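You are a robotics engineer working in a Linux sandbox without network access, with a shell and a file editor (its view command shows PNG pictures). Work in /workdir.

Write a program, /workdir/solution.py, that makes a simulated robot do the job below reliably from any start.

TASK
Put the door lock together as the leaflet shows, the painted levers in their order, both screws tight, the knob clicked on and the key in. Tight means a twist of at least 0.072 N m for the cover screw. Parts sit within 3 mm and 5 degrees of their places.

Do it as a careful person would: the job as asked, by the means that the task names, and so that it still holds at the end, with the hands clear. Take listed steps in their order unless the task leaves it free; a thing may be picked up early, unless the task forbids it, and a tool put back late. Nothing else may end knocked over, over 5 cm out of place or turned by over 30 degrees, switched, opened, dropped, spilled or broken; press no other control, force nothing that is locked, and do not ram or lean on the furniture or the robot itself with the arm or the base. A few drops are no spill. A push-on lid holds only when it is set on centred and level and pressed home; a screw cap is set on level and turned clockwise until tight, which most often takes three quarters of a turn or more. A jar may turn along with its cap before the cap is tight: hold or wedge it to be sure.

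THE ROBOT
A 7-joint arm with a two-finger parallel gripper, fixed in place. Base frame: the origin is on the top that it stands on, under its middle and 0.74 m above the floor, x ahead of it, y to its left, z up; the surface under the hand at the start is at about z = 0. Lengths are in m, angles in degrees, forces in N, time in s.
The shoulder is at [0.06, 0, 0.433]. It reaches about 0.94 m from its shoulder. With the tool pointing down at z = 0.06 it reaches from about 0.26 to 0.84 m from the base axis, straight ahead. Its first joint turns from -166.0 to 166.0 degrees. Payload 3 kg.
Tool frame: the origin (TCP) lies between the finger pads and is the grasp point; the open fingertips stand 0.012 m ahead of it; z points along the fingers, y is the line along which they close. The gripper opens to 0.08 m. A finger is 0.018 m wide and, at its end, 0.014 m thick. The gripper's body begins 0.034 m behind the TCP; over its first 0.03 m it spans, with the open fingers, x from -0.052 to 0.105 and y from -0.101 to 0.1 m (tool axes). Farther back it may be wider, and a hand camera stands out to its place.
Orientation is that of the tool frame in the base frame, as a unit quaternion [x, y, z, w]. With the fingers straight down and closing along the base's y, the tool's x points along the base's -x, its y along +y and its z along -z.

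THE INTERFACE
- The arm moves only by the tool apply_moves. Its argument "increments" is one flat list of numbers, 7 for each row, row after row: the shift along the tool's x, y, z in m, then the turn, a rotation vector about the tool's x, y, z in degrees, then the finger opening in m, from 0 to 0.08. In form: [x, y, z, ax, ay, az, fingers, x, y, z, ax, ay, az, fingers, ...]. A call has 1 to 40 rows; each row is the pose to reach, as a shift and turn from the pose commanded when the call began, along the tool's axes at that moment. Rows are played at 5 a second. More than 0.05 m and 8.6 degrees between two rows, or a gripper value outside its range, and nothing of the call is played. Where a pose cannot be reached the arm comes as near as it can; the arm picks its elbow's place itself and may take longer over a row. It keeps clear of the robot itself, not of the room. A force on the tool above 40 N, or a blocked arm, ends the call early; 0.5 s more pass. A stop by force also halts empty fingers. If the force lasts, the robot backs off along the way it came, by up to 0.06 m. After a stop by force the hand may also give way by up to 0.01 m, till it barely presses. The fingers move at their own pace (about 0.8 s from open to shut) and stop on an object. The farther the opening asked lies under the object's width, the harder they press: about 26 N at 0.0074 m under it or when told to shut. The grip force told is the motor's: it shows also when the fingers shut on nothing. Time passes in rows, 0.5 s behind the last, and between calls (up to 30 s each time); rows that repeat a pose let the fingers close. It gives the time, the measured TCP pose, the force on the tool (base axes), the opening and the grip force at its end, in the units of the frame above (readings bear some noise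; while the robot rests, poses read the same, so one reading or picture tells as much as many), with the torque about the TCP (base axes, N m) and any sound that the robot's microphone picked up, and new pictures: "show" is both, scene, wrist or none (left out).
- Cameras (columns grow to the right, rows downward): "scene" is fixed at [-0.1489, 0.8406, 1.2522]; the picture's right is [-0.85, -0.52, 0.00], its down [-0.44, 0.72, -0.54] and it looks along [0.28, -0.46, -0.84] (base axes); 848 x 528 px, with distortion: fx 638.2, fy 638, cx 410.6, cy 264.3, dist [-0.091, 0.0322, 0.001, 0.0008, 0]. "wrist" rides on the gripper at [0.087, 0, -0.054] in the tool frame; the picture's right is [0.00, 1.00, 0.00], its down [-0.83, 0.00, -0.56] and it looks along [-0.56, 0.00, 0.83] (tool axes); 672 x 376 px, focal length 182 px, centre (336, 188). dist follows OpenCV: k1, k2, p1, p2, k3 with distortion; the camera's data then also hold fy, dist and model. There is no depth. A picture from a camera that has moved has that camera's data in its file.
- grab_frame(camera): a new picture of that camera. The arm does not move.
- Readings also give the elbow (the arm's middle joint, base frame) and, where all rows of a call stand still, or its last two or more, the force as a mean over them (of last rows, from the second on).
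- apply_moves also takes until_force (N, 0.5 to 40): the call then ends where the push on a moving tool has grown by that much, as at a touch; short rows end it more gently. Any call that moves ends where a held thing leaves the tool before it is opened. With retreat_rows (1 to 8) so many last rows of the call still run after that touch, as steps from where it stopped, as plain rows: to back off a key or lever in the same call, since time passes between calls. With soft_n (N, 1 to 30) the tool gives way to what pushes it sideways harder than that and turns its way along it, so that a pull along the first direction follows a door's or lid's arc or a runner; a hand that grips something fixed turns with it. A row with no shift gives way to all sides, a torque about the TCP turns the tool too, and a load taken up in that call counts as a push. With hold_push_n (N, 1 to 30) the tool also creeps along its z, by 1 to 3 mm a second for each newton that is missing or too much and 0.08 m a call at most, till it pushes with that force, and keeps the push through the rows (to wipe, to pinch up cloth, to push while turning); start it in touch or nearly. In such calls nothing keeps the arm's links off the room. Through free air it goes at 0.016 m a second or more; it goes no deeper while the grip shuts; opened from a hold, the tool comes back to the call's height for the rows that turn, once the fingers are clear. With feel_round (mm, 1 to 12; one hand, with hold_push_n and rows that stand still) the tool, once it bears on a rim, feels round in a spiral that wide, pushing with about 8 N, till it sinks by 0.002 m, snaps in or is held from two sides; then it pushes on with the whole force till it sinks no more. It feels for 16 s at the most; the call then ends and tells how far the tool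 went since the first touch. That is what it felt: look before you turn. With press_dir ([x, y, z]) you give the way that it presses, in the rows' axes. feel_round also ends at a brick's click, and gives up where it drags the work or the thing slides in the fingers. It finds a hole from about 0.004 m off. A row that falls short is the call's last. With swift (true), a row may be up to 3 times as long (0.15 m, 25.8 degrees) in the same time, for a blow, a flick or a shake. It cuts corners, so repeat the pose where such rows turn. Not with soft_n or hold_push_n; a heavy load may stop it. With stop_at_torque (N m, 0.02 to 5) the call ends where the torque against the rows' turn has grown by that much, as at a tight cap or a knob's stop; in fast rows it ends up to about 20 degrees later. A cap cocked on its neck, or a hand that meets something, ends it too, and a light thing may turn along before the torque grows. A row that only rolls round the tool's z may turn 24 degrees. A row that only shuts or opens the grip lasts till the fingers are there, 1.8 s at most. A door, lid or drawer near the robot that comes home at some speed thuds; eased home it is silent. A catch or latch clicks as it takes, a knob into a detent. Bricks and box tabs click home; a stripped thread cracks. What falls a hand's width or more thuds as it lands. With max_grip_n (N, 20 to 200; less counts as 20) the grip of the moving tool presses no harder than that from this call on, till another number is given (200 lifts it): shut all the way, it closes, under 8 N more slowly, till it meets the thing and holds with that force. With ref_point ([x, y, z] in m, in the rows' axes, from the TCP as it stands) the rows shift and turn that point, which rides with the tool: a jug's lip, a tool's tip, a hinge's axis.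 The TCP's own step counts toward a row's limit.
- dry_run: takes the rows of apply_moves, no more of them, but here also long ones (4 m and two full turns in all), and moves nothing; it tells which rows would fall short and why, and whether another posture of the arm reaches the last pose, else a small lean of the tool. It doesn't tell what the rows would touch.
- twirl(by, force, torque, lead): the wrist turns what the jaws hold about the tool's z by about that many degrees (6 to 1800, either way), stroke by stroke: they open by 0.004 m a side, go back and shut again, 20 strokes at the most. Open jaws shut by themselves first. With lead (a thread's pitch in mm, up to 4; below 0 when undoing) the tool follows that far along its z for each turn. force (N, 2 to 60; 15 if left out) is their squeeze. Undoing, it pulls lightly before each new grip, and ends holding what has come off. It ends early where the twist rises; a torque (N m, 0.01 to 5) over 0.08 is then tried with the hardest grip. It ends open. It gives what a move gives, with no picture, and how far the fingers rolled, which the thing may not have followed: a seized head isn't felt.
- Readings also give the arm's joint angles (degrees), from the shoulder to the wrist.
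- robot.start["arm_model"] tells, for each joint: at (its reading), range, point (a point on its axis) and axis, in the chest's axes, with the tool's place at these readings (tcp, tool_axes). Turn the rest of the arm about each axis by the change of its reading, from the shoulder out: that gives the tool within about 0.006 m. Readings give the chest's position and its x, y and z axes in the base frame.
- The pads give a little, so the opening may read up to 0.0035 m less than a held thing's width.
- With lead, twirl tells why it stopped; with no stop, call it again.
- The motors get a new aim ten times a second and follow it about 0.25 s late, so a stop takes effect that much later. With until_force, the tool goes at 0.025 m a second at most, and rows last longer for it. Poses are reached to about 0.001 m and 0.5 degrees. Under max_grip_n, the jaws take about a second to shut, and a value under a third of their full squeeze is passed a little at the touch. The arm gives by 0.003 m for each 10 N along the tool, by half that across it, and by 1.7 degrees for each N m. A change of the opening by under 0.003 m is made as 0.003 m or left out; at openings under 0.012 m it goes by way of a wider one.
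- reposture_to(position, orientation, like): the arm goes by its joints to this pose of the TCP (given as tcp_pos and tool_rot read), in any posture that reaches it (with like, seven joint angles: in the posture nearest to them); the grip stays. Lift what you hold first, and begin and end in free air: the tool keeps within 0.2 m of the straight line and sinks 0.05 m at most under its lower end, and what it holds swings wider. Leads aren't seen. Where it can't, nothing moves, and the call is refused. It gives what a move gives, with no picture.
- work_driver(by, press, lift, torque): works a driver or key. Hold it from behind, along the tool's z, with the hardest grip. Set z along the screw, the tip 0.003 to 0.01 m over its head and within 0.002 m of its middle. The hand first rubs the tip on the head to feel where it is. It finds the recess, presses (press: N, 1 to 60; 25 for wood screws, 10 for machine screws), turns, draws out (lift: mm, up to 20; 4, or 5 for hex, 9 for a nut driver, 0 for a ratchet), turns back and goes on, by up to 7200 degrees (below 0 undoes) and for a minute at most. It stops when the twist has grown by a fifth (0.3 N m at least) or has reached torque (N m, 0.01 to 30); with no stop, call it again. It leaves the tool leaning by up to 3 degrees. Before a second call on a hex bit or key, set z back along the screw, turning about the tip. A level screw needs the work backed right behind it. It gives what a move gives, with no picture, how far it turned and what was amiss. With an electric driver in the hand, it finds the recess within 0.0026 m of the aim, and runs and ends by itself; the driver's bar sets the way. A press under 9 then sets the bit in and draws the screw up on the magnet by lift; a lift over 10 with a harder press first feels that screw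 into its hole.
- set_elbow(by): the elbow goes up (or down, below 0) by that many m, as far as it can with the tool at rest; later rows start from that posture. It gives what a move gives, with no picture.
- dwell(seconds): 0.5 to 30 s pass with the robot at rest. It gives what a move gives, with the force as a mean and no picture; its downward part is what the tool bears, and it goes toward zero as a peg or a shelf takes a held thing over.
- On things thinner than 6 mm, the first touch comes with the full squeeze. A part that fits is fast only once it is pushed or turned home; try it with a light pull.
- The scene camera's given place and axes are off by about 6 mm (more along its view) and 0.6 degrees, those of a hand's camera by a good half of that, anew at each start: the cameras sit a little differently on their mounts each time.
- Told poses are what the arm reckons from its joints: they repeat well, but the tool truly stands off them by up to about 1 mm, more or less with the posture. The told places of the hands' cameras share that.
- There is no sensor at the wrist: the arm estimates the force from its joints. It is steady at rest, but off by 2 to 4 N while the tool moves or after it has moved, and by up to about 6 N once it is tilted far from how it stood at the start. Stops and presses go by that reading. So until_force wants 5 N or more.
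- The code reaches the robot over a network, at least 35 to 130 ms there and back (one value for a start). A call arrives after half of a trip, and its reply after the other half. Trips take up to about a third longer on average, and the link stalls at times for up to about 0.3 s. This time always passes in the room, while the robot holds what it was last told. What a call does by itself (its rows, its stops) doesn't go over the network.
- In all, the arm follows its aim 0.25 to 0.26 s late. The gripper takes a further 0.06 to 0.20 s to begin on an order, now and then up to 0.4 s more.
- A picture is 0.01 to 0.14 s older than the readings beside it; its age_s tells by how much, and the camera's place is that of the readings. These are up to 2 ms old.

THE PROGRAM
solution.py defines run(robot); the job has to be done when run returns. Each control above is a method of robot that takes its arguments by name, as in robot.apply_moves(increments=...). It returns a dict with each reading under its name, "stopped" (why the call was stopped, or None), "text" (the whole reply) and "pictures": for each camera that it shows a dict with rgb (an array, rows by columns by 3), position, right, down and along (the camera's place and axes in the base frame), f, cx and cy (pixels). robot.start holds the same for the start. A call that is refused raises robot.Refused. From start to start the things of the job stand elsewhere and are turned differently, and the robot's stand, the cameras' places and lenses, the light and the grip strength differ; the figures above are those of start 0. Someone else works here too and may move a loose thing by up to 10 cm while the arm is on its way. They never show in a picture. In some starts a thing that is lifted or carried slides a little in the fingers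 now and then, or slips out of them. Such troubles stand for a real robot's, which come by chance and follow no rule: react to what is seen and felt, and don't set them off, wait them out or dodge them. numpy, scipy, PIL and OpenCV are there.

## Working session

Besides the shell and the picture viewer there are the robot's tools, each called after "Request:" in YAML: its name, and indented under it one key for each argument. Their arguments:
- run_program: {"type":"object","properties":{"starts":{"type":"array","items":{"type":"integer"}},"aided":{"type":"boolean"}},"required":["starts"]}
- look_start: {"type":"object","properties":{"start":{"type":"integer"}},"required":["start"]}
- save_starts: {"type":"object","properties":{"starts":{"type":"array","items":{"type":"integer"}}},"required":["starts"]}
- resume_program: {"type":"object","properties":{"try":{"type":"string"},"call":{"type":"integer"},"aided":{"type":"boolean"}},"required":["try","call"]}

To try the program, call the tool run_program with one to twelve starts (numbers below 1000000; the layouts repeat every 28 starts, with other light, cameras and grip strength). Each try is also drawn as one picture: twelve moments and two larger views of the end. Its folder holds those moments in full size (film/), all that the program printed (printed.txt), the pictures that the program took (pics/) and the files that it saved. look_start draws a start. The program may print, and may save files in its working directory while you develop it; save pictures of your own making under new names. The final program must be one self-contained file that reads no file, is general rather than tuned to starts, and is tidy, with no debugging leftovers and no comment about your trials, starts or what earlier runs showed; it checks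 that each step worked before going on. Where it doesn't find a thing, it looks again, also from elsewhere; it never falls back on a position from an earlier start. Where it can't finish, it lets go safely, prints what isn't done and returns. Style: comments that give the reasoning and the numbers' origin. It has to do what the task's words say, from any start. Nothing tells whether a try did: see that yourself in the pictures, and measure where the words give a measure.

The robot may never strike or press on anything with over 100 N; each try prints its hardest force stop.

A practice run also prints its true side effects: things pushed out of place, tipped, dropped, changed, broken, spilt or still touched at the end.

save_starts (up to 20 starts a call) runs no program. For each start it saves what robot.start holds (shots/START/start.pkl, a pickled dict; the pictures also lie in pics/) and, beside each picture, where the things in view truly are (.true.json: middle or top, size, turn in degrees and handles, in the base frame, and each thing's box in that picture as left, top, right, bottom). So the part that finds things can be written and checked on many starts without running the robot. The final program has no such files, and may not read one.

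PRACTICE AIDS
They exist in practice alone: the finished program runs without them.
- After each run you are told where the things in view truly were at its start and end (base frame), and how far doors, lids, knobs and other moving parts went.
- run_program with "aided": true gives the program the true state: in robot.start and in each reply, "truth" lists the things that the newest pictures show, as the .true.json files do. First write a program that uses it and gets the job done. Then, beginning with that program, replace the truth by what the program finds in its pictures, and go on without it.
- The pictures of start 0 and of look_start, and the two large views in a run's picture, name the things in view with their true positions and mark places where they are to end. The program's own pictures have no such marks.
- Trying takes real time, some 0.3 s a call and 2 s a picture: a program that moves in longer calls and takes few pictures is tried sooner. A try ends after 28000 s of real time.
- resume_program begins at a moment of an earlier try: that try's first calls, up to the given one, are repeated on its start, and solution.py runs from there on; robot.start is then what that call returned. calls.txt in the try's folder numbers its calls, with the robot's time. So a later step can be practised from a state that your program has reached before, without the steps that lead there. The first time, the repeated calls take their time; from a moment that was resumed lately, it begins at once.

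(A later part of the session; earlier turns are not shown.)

```bash
cd /workdir; ls; ls dev; wc -l src/*.py; cat src/g_search.py
```

```text
dev
pics
runs
shots
solution.py
src
src_bak1
src_bak2
src_bak3
src_bak4
start0
v
__pycache__
base0.py
bench.pkl
calib0.pkl
calib0.py
calib1.pkl
cam.py
collect_main.py
d.sh
e.py
e1.py
ed.py
exp1.py
exp2.py
exp3.py
exp_lib.py
fit1.py
fit2.py
fv.py
go_on.py
k.py
kin.py
kp.py
ld.py
lg.py
lv.py
mc.py
mc0.txt
mc1.txt
meas.py
mf.py
mfx.py
mk.sh
mkb.py
mkposes.py
modelfit.py
mount14.pkl
nb.py
nc.py
pk.py
pl.py
poses
rf.py
sheet.py
sm.py
smoke.py
st.py
sv.py
t.py
t18.py
t2.py
t3.py
tp.py
tr.py
view0.py
why.py
why2.py
wz.py
   167 src/a_geometry.py
   189 src/b_kinematics.py
   205 src/c_shapes.py
    84 src/d_parts.py
   169 src/e_view.py
   148 src/f_arm.py
   288 src/g_search.py
   224 src/h_bench.py
    77 src/i_steps.py
   354 src/j_plans.py
   317 src/k_hand.py
   265 src/l_job.py
  2487 total
# ----------------------------------------------------------------------------
# Searching pictures for a thing whose pose is not known
# ----------------------------------------------------------------------------

COLOURS = ('grey', 'brass', 'red', 'blue', 'yellow', 'green', 'orange', 'wood', 'striped')

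# Drawings, lettering and coils look like small parts, so all edges within these outlines are left out.
PATTERNED = {'leaflet': grid(np.linspace(-216, 216, 20), np.linspace(-6, 311, 15), [0]) * MM,
           'cover': grid([-56, -21], [-53, -42], [2.5]) * MM, 'spring': 1.08 * THINGS['spring'].corners}


def hues(rgb):
    """log(red / green) and log(green / blue): the same in light and shade."""
    logs = np.log(cv2.GaussianBlur(rgb.astype(np.float32), (0, 0), 0.7) + 10)
    return logs[..., :2] - logs[..., 1:]


def stripes(rgb):
    """How strongly light and dark alternate all over a patch of 5 x 5 pixels, as on a spring's coils."""
    light, patch = np.log(rgb.sum(-1, dtype=np.float32) + 60), np.ones((5, 5))
    ripple = cv2.morphologyEx(light, cv2.MORPH_CLOSE, patch) - cv2.morphologyEx(light, cv2.MORPH_OPEN, patch)
    return cv2.morphologyEx(ripple, cv2.MORPH_OPEN, patch)


def bench_hue(views):
    """The hue of the wooden bench. Colours are told against it, which takes out the camera's cast."""
    found = np.concatenate([hues(view.rgb)[view.clear][::20] for view in views])
    return np.median(found[np.abs(found.sum(1) - 0.6) < 0.3], 0)


class Evidence:
    """A picture's colour classes, and its sharp edges as far as no known thing accounts for them."""

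    def __init__(self, view, wood):
        self.view = view
        a, b = np.moveaxis(hues(view.rgb) - wood, -1, 0)
        glare = (view.smooth[..., 0] > 240) & (view.smooth[..., 1] > 228)
        grey = (a + b < -0.22) & (a > -0.6) & (b > -0.62)
        classes = (grey, (b > 0.21) & (np.abs(a) < 0.35) | glare, (a > 0.33) & (b < 0.08), (a < -0.42) & (b < -0.58),
                   (b > 0.35) & (a < 0.1) & (a > -0.35), (a < -0.55) & (b > -0.3), (a > 0.1) & (b > 0.13), ~grey,
                   stripes(view.rgb) > 0.12)
        self.colours = sum(found.ravel().astype(np.uint16) << bit for bit, found in enumerate(classes))

        # An edge's direction is kept as a complex number of twice its angle,
        # so that clutter, which runs every way, adds up to nothing.
        image = cv2.GaussianBlur(view.rgb.astype(np.float32), (0, 0), 0.6)
        slopes = cv2.Sobel(image, -1, 1, 0, scale=1 / 8) + 1j * cv2.Sobel(image, -1, 0, 1, scale=1 / 8)
        doubled = (slopes * slopes).sum(-1) + 1e-6
        strength, across = np.sqrt(np.abs(doubled)), np.sqrt(doubled / np.abs(doubled))
        pixels, step = np.stack(np.indices(strength.shape)[::-1], -1), np.stack([across.real, across.imag], -1)
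        ridge = (strength >= sample(strength, pixels + step)) & (strength > sample(strength, pixels - step))
        plain = ridge * view.clear * np.clip((strength / (length(image) + 60) - 0.018) / 0.03, 0, 1)
        self.pixels = np.flatnonzero(plain)
        self.edges = (plain * across * across).ravel()[self.pixels].astype(np.complex64)
        self.owners, self.unrest = {}, None

    def forget(self, name):
        if self.owners.pop(name, np.False_).any():
            self.unrest = None

    def explain(self, name, T, others):
        """Put the edges along a thing's own down to that thing."""
        thing, drawn = THINGS[name], np.zeros(self.view.clear.shape, np.uint8)
        if self.view.shows(self.view.project(carry(T, thing.points[::7]))).any():
            shown = self.view.edge_points(thing, T, others)
            ends = thing.points[shown, None] + thing.steps[shown, None] * np.array([[-0.5], [0.5]])
            cv2.polylines(drawn, self.view.project(carry(T, ends)).round().astype(np.int32), False, 1, 3)
        if name in PATTERNED:
            rim = carry(T, PATTERNED[name])
            rim = rim[carry(inv(self.view.T), rim)[:, 2] > 0.02]
            if len(rim):
                cv2.fillConvexPoly(drawn, cv2.convexHull(self.view.project(rim).astype(np.int32)), 1)
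        if drawn.any():
            self.owners[name], self.unrest = drawn.ravel()[self.pixels] > 0, None

    def busy(self, least):
        """The pixels next to open edges of that strength."""
        if self.unrest is None:
            self.unrest = (100 * np.abs(self.open_edges(2))).astype(np.uint8)
        return self.unrest >= 100 * least

    def open_edges(self, blur):
        free = ~np.any([np.zeros(len(self.pixels), bool), *self.owners.values()], 0)
        image = np.zeros(self.view.clear.shape + (2,), np.float32)
        image.view(np.complex64).ravel()[self.pixels[free]] = self.edges[free] * (2.5 * blur)
        return cv2.GaussianBlur(image, (0, 0), blur).view(np.complex64).ravel()

    def index(self, x, y, z):
        """Pixel numbers for camera coordinates, and whether the picture shows them."""
        (rows, columns), scale = self.view.clear.shape, self.view.f / np.maximum(z, 1e-3)
        u = np.clip(x * scale + columns / 2, 0, columns - 1).astype(np.int32)
        pixels = np.clip(y * scale + rows / 2, 0, rows - 1).astype(np.int32) * columns + u
        return pixels, self.view.clear.ravel()[pixels]

    def has(self, colour, pixels):
        return (self.colours[pixels] >> COLOURS.index(colour)) & 1


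class Search:
    """Poses are drawn at random through pixels of the thing's colour; the best are then varied and sifted."""

    def __init__(self, bench, name):
        self.thing, self.evidence, self.rng = THINGS[name], bench.evidence, bench.rng
        self.others, self.blocks = bench.others(name), bench.blocks(name) + STAND
        # Key and spindle stand in holes of the pin block, which its outline leaves out.
        self.solids = bench.blocks(name, 'pin block') + STAND

    def view_weights(self, points):
        """How much each picture counts for a point: the five nearest that show it."""
        weights = np.zeros((len(self.evidence), len(points)), np.float32)
        for weight, picture in zip(weights, self.evidence):
            view = picture.view
            shown = np.flatnonzero(view.shows(view.project(points)))
            weight[shown] = ~shadowed(view.eye, points[shown], self.blocks) / length(points[shown] - view.eye)
        weights[weights < np.sort(weights, 0)[-5:][0]] = 0
        return weights / (weights.sum(0) + 1)

    def sight_lines(self, area):
        """Rays through pixels of the right colour next to open edges."""
        lines = []
        height = min((self.thing.rests[0] @ self.thing.tops[2].mean(0))[2], 0.02 if self.thing.loose else 1)
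        for picture in self.evidence:
            view = picture.view
            pixels = np.flatnonzero(picture.busy(0.12))
            pixels = self.rng.permutation(pixels[picture.has(self.thing.colour, pixels) > 0])[:len(pixels) // 3 + 300]
            v, u = np.divmod(pixels, view.clear.shape[1])
            rays = np.c_[(np.c_[u, v] - view.centre) / view.f, np.ones(len(u))] @ view.T[:3, :3].T
            rays = rays[unit(rays)[:, 2] < -0.25]
            rays /= -rays[:, 2:]
            ends = view.eye + rays * (view.eye[2] - height)
            inside = gap(ends[:, None], 0, [area]) < 0
            rays, ends = rays[inside], ends[inside]
            lines.append(np.c_[np.tile(view.eye, (len(rays), 1)), rays, ends])
        # Busy spots are thinned out, so that they do not crowd out a small part.
        lines = np.concatenate(lines)
        _, cell, crowd = np.unique(np.floor(lines[:, 6:8] / 0.01) @ [1, 1000], return_inverse=True, return_counts=True)
        return lines[self.rng.random(len(lines)) < 25 / crowd[cell], :6]

    def guesses(self, lines, count):
        """Poses that put a point of the thing on a sight line: flat on the bench, or raised and free to tilt."""
        thing, rng = self.thing, self.rng
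        lines, rest = lines[rng.integers(len(lines), size=count)], rng.integers(len(thing.rests), size=count)
        free = thing.loose & (rng.random(count) < 0.6)
        R = rot(2, rng.uniform(0, 360, count)) @ thing.rests[rest]
        anchors = np.einsum('nij,nj->ni', R, thing.swatches(thing.rests, 48)[rest, rng.integers(48, size=count)])
        height = anchors[:, 2] - thing.foot(pose(R=thing.rests))[rest] + free * rng.triangular(0, 12, 62, count) * MM
        points = lines[:, :3] + lines[:, 3:] * (lines[:, 2] - height)[:, None]
        return pose(points - anchors, R), points, free

    def scores(self, poses, weights, samples, swatches, blur):
        """Agreement in edges (up to about 1) plus agreement in colour (up to 0.5)."""
        thing, total = self.thing, np.zeros(len(poses))
        points, steps, left, right, sharp = (a[:samples].T.astype(np.float32) for a in thing.samples)
        tops = thing.swatches(poses, swatches).transpose(0, 2, 1).astype(np.float32)
        for weight, picture in zip(weights, self.evidence):
            seen = np.flatnonzero(weight)
            edges = picture.open_edges(blur) if len(seen) else None
            for some in (seen[start:start + 1000] for start in range(0, len(seen), 1000)):
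                local = (inv(picture.view.T) @ poses[some]).astype(np.float32)
                R, shift = local[:, :3, :3].transpose(1, 0, 2), local[:, :3, 3:].transpose(1, 0, 2)
                eyes = -(R * shift).sum(0)
                a, b = eyes @ left > (points * left).sum(0), eyes @ right > (points * right).sum(0)
                (x, y, z), (dx, dy, dz) = R @ points + shift, R @ steps
                pixels, shown = picture.index(x, y, z)
                due = (a != b) | a & (sharp > 0)
                du, dv, edge = dx * z - x * dz, dy * z - y * dz, edges[pixels]
                agree = (edge.real * (dv * dv - du * du) - 2 * edge.imag * du * dv) / (du * du + dv * dv + 1e-9)
                shown &= due
                score = (np.clip(agree, -0.3, 1) * shown).sum(1) / (0.6 * shown.sum(1) + 0.4 * due.sum(1) + 2)
                pixels, shown = picture.index(*((local[:, :3, :3] @ tops[some]).transpose(1, 0, 2) + shift))
                score += 0.5 * (picture.has(thing.colour, pixels) * shown).sum(1) / (0.6 * shown.sum(1) + 0.4 * swatches)
                total[some] += weight[some] * score
        return total

    def oddness(self, poses):
        """A deduction for poses that sink into something, float, or are not the right way up."""
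        thing = self.thing
        if not thing.loose:
            return np.zeros(len(poses))
        sunk = gap(carry(poses, thing.inner[:12])[..., None, :], 0, self.solids, 0.0) < -1.5 * MM
        floating = gap(carry(poses, thing.samples[0][:120]), 0, self.blocks, 15 * MM)
        floating = np.minimum(floating, thing.foot(poses))
        return (0.5 * sunk.mean(1) + 0.02 * np.maximum(floating / MM - 2.5, 0)
                + 0.05 * np.minimum(tilt_of(poses) / 60, 1) * (thing.spins != 0))

    def varied(self, poses, free, size):
        """The poses, each moved by about so many mm; now and then turned half round, as parts look alike that way."""
        thing, count = self.thing, len(poses)
        half = (thing.high - thing.low) / 2 / MM
        motion = self.rng.normal(size=(count, 6)) * size * self.rng.uniform(0.2, 1, (count, 1))
        motion[:, 3:] = np.degrees(motion[:, 3:] / np.sqrt(half @ half - half * half + 25))
        motion *= self.rng.random((count, 6)) < 0.7
        spin = np.degrees(motion[:, 2] * MM / thing.radius) * ~free + 180 * (self.rng.random(count) < 0.06)
        motion[~free, 2:] = 0
        flipped = thing.loose & (self.rng.random(count) < 0.1)
        motion[flipped, 3:] = 180 * np.eye(3)[self.rng.integers(3, size=flipped.sum())]
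        poses = pose(spot(poses, thing.middle) + motion[:, :3] * MM,
                     rot(2, spin) @ poses[:, :3, :3] @ turn(motion[:, 3:])) @ pose(-thing.middle)
        foot = thing.foot(poses)
        poses[:, 2, 3] -= np.where(free, np.minimum(foot, 0), foot)
        return poses

    def distinct(self, poses, scores, count):
        """The best poses, leaving out those that nearly repeat a better one."""
        order = np.argsort(-scores)[:count * 8]
        marks = carry(poses[order], self.thing.samples[0][:6])
        kept, open_ = [], np.ones(len(order), bool)
        while open_.any() and len(kept) < count:
            kept.append(open_.argmax())
            open_ &= length(marks - marks[kept[-1]]).mean(1) > 2 * MM + 0.08 * self.thing.radius
        return order[kept]

    def votes(self, points, weights):
        """For each point, how well the pictures agree on the thing's colour and an open edge there."""
        votes = np.full(len(points), 1e-3)
        for weight, picture in zip(weights, self.evidence):
            if weight.any():
                pixels = picture.index(*carry(inv(picture.view.T), points).T)[0]
                votes += weight * picture.has(self.thing.colour, pixels) * picture.busy(0.08)[pixels]
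        return votes ** 3

    def sites(self, area, count):
        """Small areas round the spots where most is left unexplained."""
        lines, found = self.sight_lines(area), []
        if len(lines):
            points = self.guesses(lines, 20000)[1]
            votes = self.votes(points, self.view_weights(points))
            points = self.rng.choice(points, 1000, p=votes / votes.sum())
            apart = length(points[:, None] - points)
            crowd = (apart < 15 * MM).sum(1)
            while crowd.any() and len(found) < count:
                found.append(around(points[crowd.argmax()], 50))
                crowd = crowd * (apart[crowd.argmax()] > 50 * MM)
        return found

    def run(self, area):
        """Likely poses within an area, the best first."""
        lines, count = self.sight_lines(area), 30000 if area.half[0] > 0.15 else 10000
        if not len(lines):
            return []
        poses, points, free = self.guesses(lines, count)
        weights = self.view_weights(points)
        votes = self.votes(points, weights)
        kept = self.rng.choice(count, count // 2, p=votes / votes.sum())
        poses = pose(points[kept], rot(2, self.rng.uniform(0, 360, len(kept)))) @ pose(-points[kept]) @ poses[kept]
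        weights, free = weights[:, kept], free[kept]
        size = 2 + 0.15 * self.thing.radius / MM
        blur = float(np.clip(size / 5, 1.2, 3.5))
        scores = self.scores(poses, weights, 48, 16, blur)
        kept = np.argsort(-scores)[:1200]
        poses, weights, free = poses[kept], weights[:, kept], free[kept]
        scores = scores[kept] - 0.4 * self.oddness(poses)
        for step, keep in enumerate((250, 180, 120, 80, 55, 40, 28, 20, 14, 10, 8, 8)):
            kept, brood = self.distinct(poses, scores, keep), 8 + 2 * step
            poses, weights, free = poses[kept], weights[:, kept], free[kept]
            if step in (3, 7):
                weights = self.view_weights(carry(poses, self.thing.swatches(poses, 6)).reshape(-1, 3))
                weights = weights.reshape(len(weights), -1, 6).sum(-1)
                weights[weights < np.sort(weights, 0)[-5:][0]] = 0
                weights /= np.maximum(weights.sum(0), 3)
            family = np.repeat(np.arange(len(poses)), brood)
            young = self.varied(poses[family], free[family], max(size * 0.76 ** step, 0.8))
            young[::brood] = poses
            scores = self.scores(young, weights[:, family], 70 + 20 * step, 24 + 2 * step, max(blur * 0.88 ** step, 1))
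            best = scores.reshape(-1, brood).argmax(1) + np.arange(len(poses)) * brood
            poses, scores = young[best], scores[best] - self.oddness(young[best]) * min(0.4 + 0.15 * step, 1)
        return [poses[i] for i in self.distinct(poses, scores, 4)]

    def settled(self, T):
        """A small part set on what is under it: the pictures tell its height to a few mm only."""
        heights = np.arange(6, -4.1, -0.25)
        touching = gap(carry(raised(T, heights), self.thing.corners), 0, self.blocks) < 0.1 * MM
        return raised(T, heights[touching.argmax()]) if touching.argmax() else None

    def judge(self, T):
        """Fit a pose finely; gives its merit (about 1 if it is right, under 0.7 if not) and the pose."""
        thing = self.thing
        weights = self.view_weights(carry(T, thing.swatches(T, 8))).sum(1)
        weights[weights < np.sort(weights)[-5:][0]] = 0
        views = [picture.view for picture, weight in zip(self.evidence, weights) if weight]
        spread = [3, 3, 3, 6, 6, 6] if thing.loose else [5, 5, 0.5, 0.1, 0.1, 3]
        T, found = fit(thing, T, views, spread, others=self.others, reach=3)
        rest = self.settled(thing.levelled(T)) if thing.radius < 19 * MM else None
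        if rest is not None:
            rest, rest_found = fit(thing, rest, views, [3, 3, 0.01, 0.01, 0.01, 3], others=self.others, reach=3)
            T, found = (rest, rest_found) if rest_found > 0.7 * found else (T, found)
        score = self.scores(T[None], weights[:, None] / max(weights.sum(), 1e-6), 300, 48, 1)[0]
        return (0.6 if len(views) > 1 else 0.3) * (score + found) - self.oddness(T[None])[0], T
```

```bash
cd /workdir; cat src/h_bench.py; cat dev/mk.sh; cat dev/mkb.py
```

```text
# ----------------------------------------------------------------------------
# What is known of the bench, and looking it over
# ----------------------------------------------------------------------------

FIXTURES = ['case', 'leaflet', 'drivers', 'rack', 'pin block']
PARTS = [name for name, thing in THINGS.items() if thing.loose]
SCREWS, PINS = ['first screw', 'second screw'], ['key', 'spindle']

# Merits (see Search.judge): a thing in plain view, one that may be a look-alike, one that is half covered.
SURE, FAIR, POOR = 0.9, 0.76, 0.6


def spread_over(area, spacing=0.025):
    """Points all over an area, at the height of a lying part."""
    points = carry(area.T, grid(*(np.arange(-h, h + MM, spacing) for h in area.half[:2]), [0]))
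    return points[gap(points[:, None], 0, [area]) < MM] * [1, 1, 0] + 18 * MM * Z


class Bench:
    def __init__(self, arm):
        self.arm, self.rng, self.poses = arm, arm.rng, {'stand': np.eye(4)}
        self.unknown_height, self.evidence, self.merits, self.guesses, self.fitted = 265, [], {}, {}, []

    def others(self, *left_out):
        return [(THINGS[name], T) for name, T in self.poses.items() if name not in left_out]

    def frame(self):
        """The bench's own axes, from the foot of the leaflet: x along the bench, y toward the wall."""
        return pose(self.poses['leaflet'][:3, 3], rot(2, yaw_of(self.poses['case'])))

    def blocks(self, *left_out):
        """The bench, the wall, the leaflet with its easel, and the other known things as obstacles."""
        room = [slab(0)]
        if 'leaflet' in self.poses:
            room += [block(self.frame(), (-3000, 220, 0), (3000, 600, 2000)),
                     block(self.poses['leaflet'], (-213, 0, -100), (213, 310, 2)),
                     block(self.poses['leaflet'] @ pose(R=LEAFLET_LEAN.T), (-213, 0, 0), (213, 300, 20))]
        if 'drivers' in self.poses:
            # The electric driver's direction bar sticks out 20 mm at its side.
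            room.append(block(self.poses['drivers'], (30, -42, 70), (56, 42, 120)))
        return room + [b for thing, T in self.others('stand', 'leaflet', *left_out) for b in thing.blocks(T)]

    def air_blocks(self):
        """Obstacles for the ways between tasks: these also pass over anything that has been overlooked or moved."""
        return self.blocks() + [slab(self.unknown_height)]

    def vantages(self, points, distance, blocks):
        """Free tool poses that look at some of the points, and how well each shows each point (0 to 1)."""
        rng, count = self.rng, 1500
        R = rot(2, rng.uniform(0, 360, count)) @ FINGERS_DOWN @ rot(1, rng.choice([0, 0, 0, 15, 30], count))
        rays = np.c_[rng.normal(0, 0.4, count), rng.uniform(-0.85, 0.2, count), np.ones(count)]
        rays = carry(self.arm.mount, rays * distance * rng.triangular(0.7, 0.8, 1.7, (count, 1)))
        tools, hand = pose(rng.choice(points, count) - np.einsum('nij,nj->ni', R, rays), R), self.arm.outline()
        tools = tools[gap(carry(tools, hand[:, :3]), hand[:, 3], blocks + STAND) > 28 * MM]
        cameras = tools @ self.arm.mount
        x, y, z = np.moveaxis(carry(inv(cameras), points), -1, 0)
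        rays = unit(cameras[:, None, :3, 3] - points).astype(np.float32)
        # The picture spans 1.85 by 1.03 focal lengths each way, and the fingers begin 0.29 below its middle.
        framed = (np.abs(x) < 1.6 * z) & (y > -0.93 * z) & (y < 0.27 * z) & (rays[..., 2] > 0.55)
        slanting = np.clip(2.7 - 2 * rays[..., 2], 0, 1)
        return tools, rays, framed * slanting * (distance / np.maximum(z, distance)) ** 3

    def look_over(self, points, distance, times, left_out=(), apart=30):
        """Pictures that show each point from about that distance and from so many sides, so many degrees apart."""
        arm, screens = self.arm, self.blocks(*left_out) + STAND
        blocks = self.air_blocks()
        tools, rays, worth = self.vantages(points, distance, blocks)
        wanted, checked, views, enough = np.full(len(points), float(times)), np.zeros(len(tools), bool), [], 0.3
        for _ in range(min(2 * len(tools), 900)):
            way = inv(arm.T) @ tools
            gain = worth @ np.sqrt(wanted / times)
            best = (gain / (1 + length(way[:, :3, 3]) + length(turn_of(way)) / 300) * (gain > enough)).argmax()
            if gain[best] <= enough:
                break
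            if not checked[best]:
                checked[best], framed = True, np.flatnonzero(worth[best])
                worth[best, framed] *= ~shadowed(spot(tools[best], arm.mount[:3, 3]), points[framed], screens)
                continue
            seen, posture = worth[best].copy(), arm.posture_for([tools[best]], blocks)
            worth[best] = 0
            if posture is None:
                continue
            try:
                arm.travel(posture[0], blocks)
            except NoWay:
                continue
            views.append(arm.look())
            enough, wanted = max(enough, 0.06 * gain[best]), np.maximum(wanted - (seen > 0.5 * seen.max()), 0)
            worth *= 1 - (seen > 0.5 * seen.max()) * np.clip(1 - length(rays - rays[best]) / np.radians(apart), 0, 1)
        return views

    def ring_of_views(self):
        """Pictures from high above, all round the robot; the fingers stand differently in each, for calibrating."""
        arm, views = self.arm, []
        arm.line(at(z=max(0, 340 - arm.aim[2, 3] / MM)) @ arm.aim)
        for i, azimuth in enumerate(np.arange(-75, 76, 25) * (-1 if arm.aim[1, 3] > 0 else 1)):
            radius, pitch = ((470, 10), (380, 20))[i % 2]
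            T = at(yaw=azimuth) @ at(radius, 0, 340) @ pose(R=FINGERS_DOWN @ rot(1, pitch))
            arm.travel(arm.posture_for([T], [])[0], [slab(self.unknown_height)])
            arm.play([arm.aim] * 5, (20 + 10 * i) * MM)
            views.append(arm.look())
        return views

    def weigh(self, views):
        """From now on, go by these pictures."""
        if not views:
            raise NoWay('the camera cannot be brought to see the place')
        self.evidence = [Evidence(view, self.wood) for view in views]
        for name, T in self.poses.items():
            self.note(name, T)

    def note(self, name, T):
        T = raised(T, max(-THINGS[name].foot(T) / MM, 0)) if name in PARTS else T
        self.poses[name] = self.guesses[name] = T
        for picture in self.evidence:
            picture.explain(name, T, self.others(name))

    def forget(self, name):
        self.poses.pop(name, None)
        for picture in self.evidence:
            picture.forget(name)

    def seek(self, name, least, area=None, sites=0):
        """Weigh the last guess at a thing's pose against what a search turns up; keep the best if it has that merit."""
        self.forget(name)
        search, thing = Search(self, name), THINGS[name]
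        areas = [] if area is None else search.sites(area, sites) if sites else [area]
        guesses = [T for part in areas for T in search.run(part)[:2 if sites else 4]]
        results = [search.judge(T) for T in guesses + [self.guesses.get(name)] if T is not None]
        if not results:
            return False
        if guesses and name in PARTS:
            T = max(results, key=first)[1]
            results += [search.judge(T @ pose(thing.middle, rot(axis, 180)) @ pose(-thing.middle)) for axis in range(3)]
        self.merits[name], T = max(results, key=first)
        self.guesses[name] = thing.levelled(self.key_by_slot(T) if name == 'key' else thing.upright_twin(T))
        if self.merits[name] > least:
            self.note(name, self.guesses[name])
        return name in self.poses

    def key_by_slot(self, T):
        """A standing key's bit is hidden in the keyhole or in the pin block's slot, but each takes it one way round only."""
        case, holder = self.poses['case'], self.guesses['pin block']
        in_lock = length(spot(inv(case), T[:3, 3])[:2] / MM - KEY_AXIS) < 20
        ahead = case[:3, 0] if in_lock else (T - holder)[:3, 3]
        return T @ at(yaw=180) if tilt_of(T) < 15 and T[:3, 0] @ ahead < 0 else T

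    def find_fixtures(self):
        """Other jobs stand farther along the bench, so all is sought round the case once that is found."""
        for least in (SURE, FAIR, FAIR, POOR):
            for name in FIXTURES:
                area = around(self.middle('case'), 550) if 'case' in self.poses else around(SHOULDER, 950)
                if name not in self.poses:
                    self.seek(name, least, area)
        return all(name in self.poses for name in FIXTURES)

    def find_parts(self, area):
        """Large parts and clear cases first: each takes its edges out of the search for the rest."""
        for names in ([name for name in PARTS if name not in SCREWS], SCREWS):
            for least, sites in ((SURE, 0), (FAIR, 5), (POOR, 3)):
                for name in names:
                    if name in PINS and name not in self.poses:
                        self.seek(name, FAIR, around(self.middle('pin block'), 100))
                    if name not in self.poses:
                        self.seek(name, least, area, sites)

    def review(self, names):
        """Check known things against the pictures, where two of them show the thing well."""
        for name in names:
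            thing, T = THINGS[name], self.poses[name]
            if (Search(self, name).view_weights(carry(T, thing.swatches(T, 12))) > 0).mean(1).sum() > 1.5:
                self.seek(name, FAIR) or self.seek(name, 0.45, self.surroundings(name, 25))

    def survey(self, area):
        self.weigh(self.look_over(spread_over(area), 0.24, 3))
        self.review([name for name in FIXTURES[1:] + self.loose() if gap(self.middle(name)[None], 0, [area]) < 0])
        if 'pin block' not in self.poses:
            self.seek('pin block', FAIR, area)
        self.find_parts(area)

    def inspect(self, name):
        """Look closely at the place where a part is thought to be, and at its neighbours. Tells whether it is there."""
        thing, T = THINGS[name], self.guesses[name]
        near = [other for other in self.loose() if other != name
                and length(self.middle(other) - self.middle(name)) < thing.radius + THINGS[other].radius + 0.02]
        points = carry(T, thing.swatches(T, 8)) + 2 * MM * Z
        self.weigh(self.look_over(points, 0.15 + 0.4 * thing.radius, 3, PARTS + ['pin block'], 55))
        wider = self.surroundings(name, 50)
        if name in PINS and 'pin block' in self.poses:
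            self.review(['pin block'])
        self.seek(name, POOR, self.surroundings(name, 25))
        trace('inspect', name, len(self.evidence), self.merits[name], self.guesses[name])
        self.review(near)
        for other in PARTS:
            if other not in self.poses:
                self.seek(other, FAIR, wider)
        return name in self.poses

    def locate(self, name):
        """Find a part as it lies now: where it was last seen, else round that place, else on the whole bench."""
        areas = [self.workplace(300), self.workplace(450)]
        if name in self.guesses:
            areas.insert(0, self.surroundings(name, 130))
            if self.inspect(name):
                return
        for area in areas:
            self.survey(area)
            if name in self.guesses and self.inspect(name):
                return
        raise NotFound(f'the {name} was not found')

    def loose(self):
        return [name for name in PARTS if name in self.poses and name not in self.fitted]

    def surroundings(self, name, margin):
        return around(self.middle(name), THINGS[name].radius / MM + margin)

    def middle(self, name):
        return spot(self.guesses[name], THINGS[name].middle)

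    def workplace(self, margin):
        """The stretch of the bench that the fixtures stand on, and so many mm more to either side."""
        along = [spot(inv(self.frame()), self.poses[name][:3, 3])[0] / MM for name in FIXTURES if name in self.poses]
        return block(self.frame(), (min(along) - margin, -560, -100), (max(along) + margin, 100, 400))
#!/bin/sh
# usage: mk.sh extra files...
cd /workdir; for f in src/[a-z]_*.py "$@"; do cat $f; echo; echo; done > solution.py; python3 -c "import time;t=time.time();import solution;print(time.time()-t)"
from lg import *
import re
out=[]
for d in sorted(glob.glob('/workdir/runs/0[12]*_start*')):
    run,s=re.findall(r'(\d+)_start(\d+)',d)[0]
    if int(run)<18 or not glob.glob(d+'/state*.pkl'): continue
    txt=open(d+'/dbg.txt').read(); wood=pickle.load(open(glob.glob(d+'/state*.pkl')[0],'rb'))['wood']
    ev=re.findall(r'^(\d+) inspect ([a-z ]+) (\d+) ([-\d.]+) vs \[(.+)\]',txt,re.M)
    L=[l for l in logs(run,s) if l['tag']=='look']
    for n,name,k,m,vs in ev:
        n,k=int(n),int(k); vs=np.array(vs.split(),float); V=[l for l in L if l['n']<=n][-k:]; tr=V[-1]['truth']
        bad=length(vs[:3])>3 or abs(vs[4])>12
        t=tr.get(TN[name]); odd=t and t.get('tilt',0)>20
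        if 'screw' in name: odd=any(tr[x].get('tilt',0)>20 for x in tr if x.startswith('screw'))
        if bad or (odd and name in SCREWS+PINS) or np.random.default_rng(n).random()<(.12 if name in SCREWS+PINS else .02):
            out.append(dict(id=f'{run}:{s}:{n}',name=name,merit=float(m),vs=vs,views=V,wood=wood,bad=bad,T=[l for l in logs(run,s) if l['tag']=='inspect' and l['n']==n][-1]['T']))
pickle.dump(out,open('bench.pkl','wb'))
from collections import Counter
print(len(out),Counter((o['name'],bool(o['bad'])) for o in out))
print('; '.join(f"{o['id']} {o['name'][:6]} {o['merit']} {length(o['vs'][:3]):.0f}/{o['vs'][4]:.0f}" for o in out if o['bad'] and o['id']>'021'))
```

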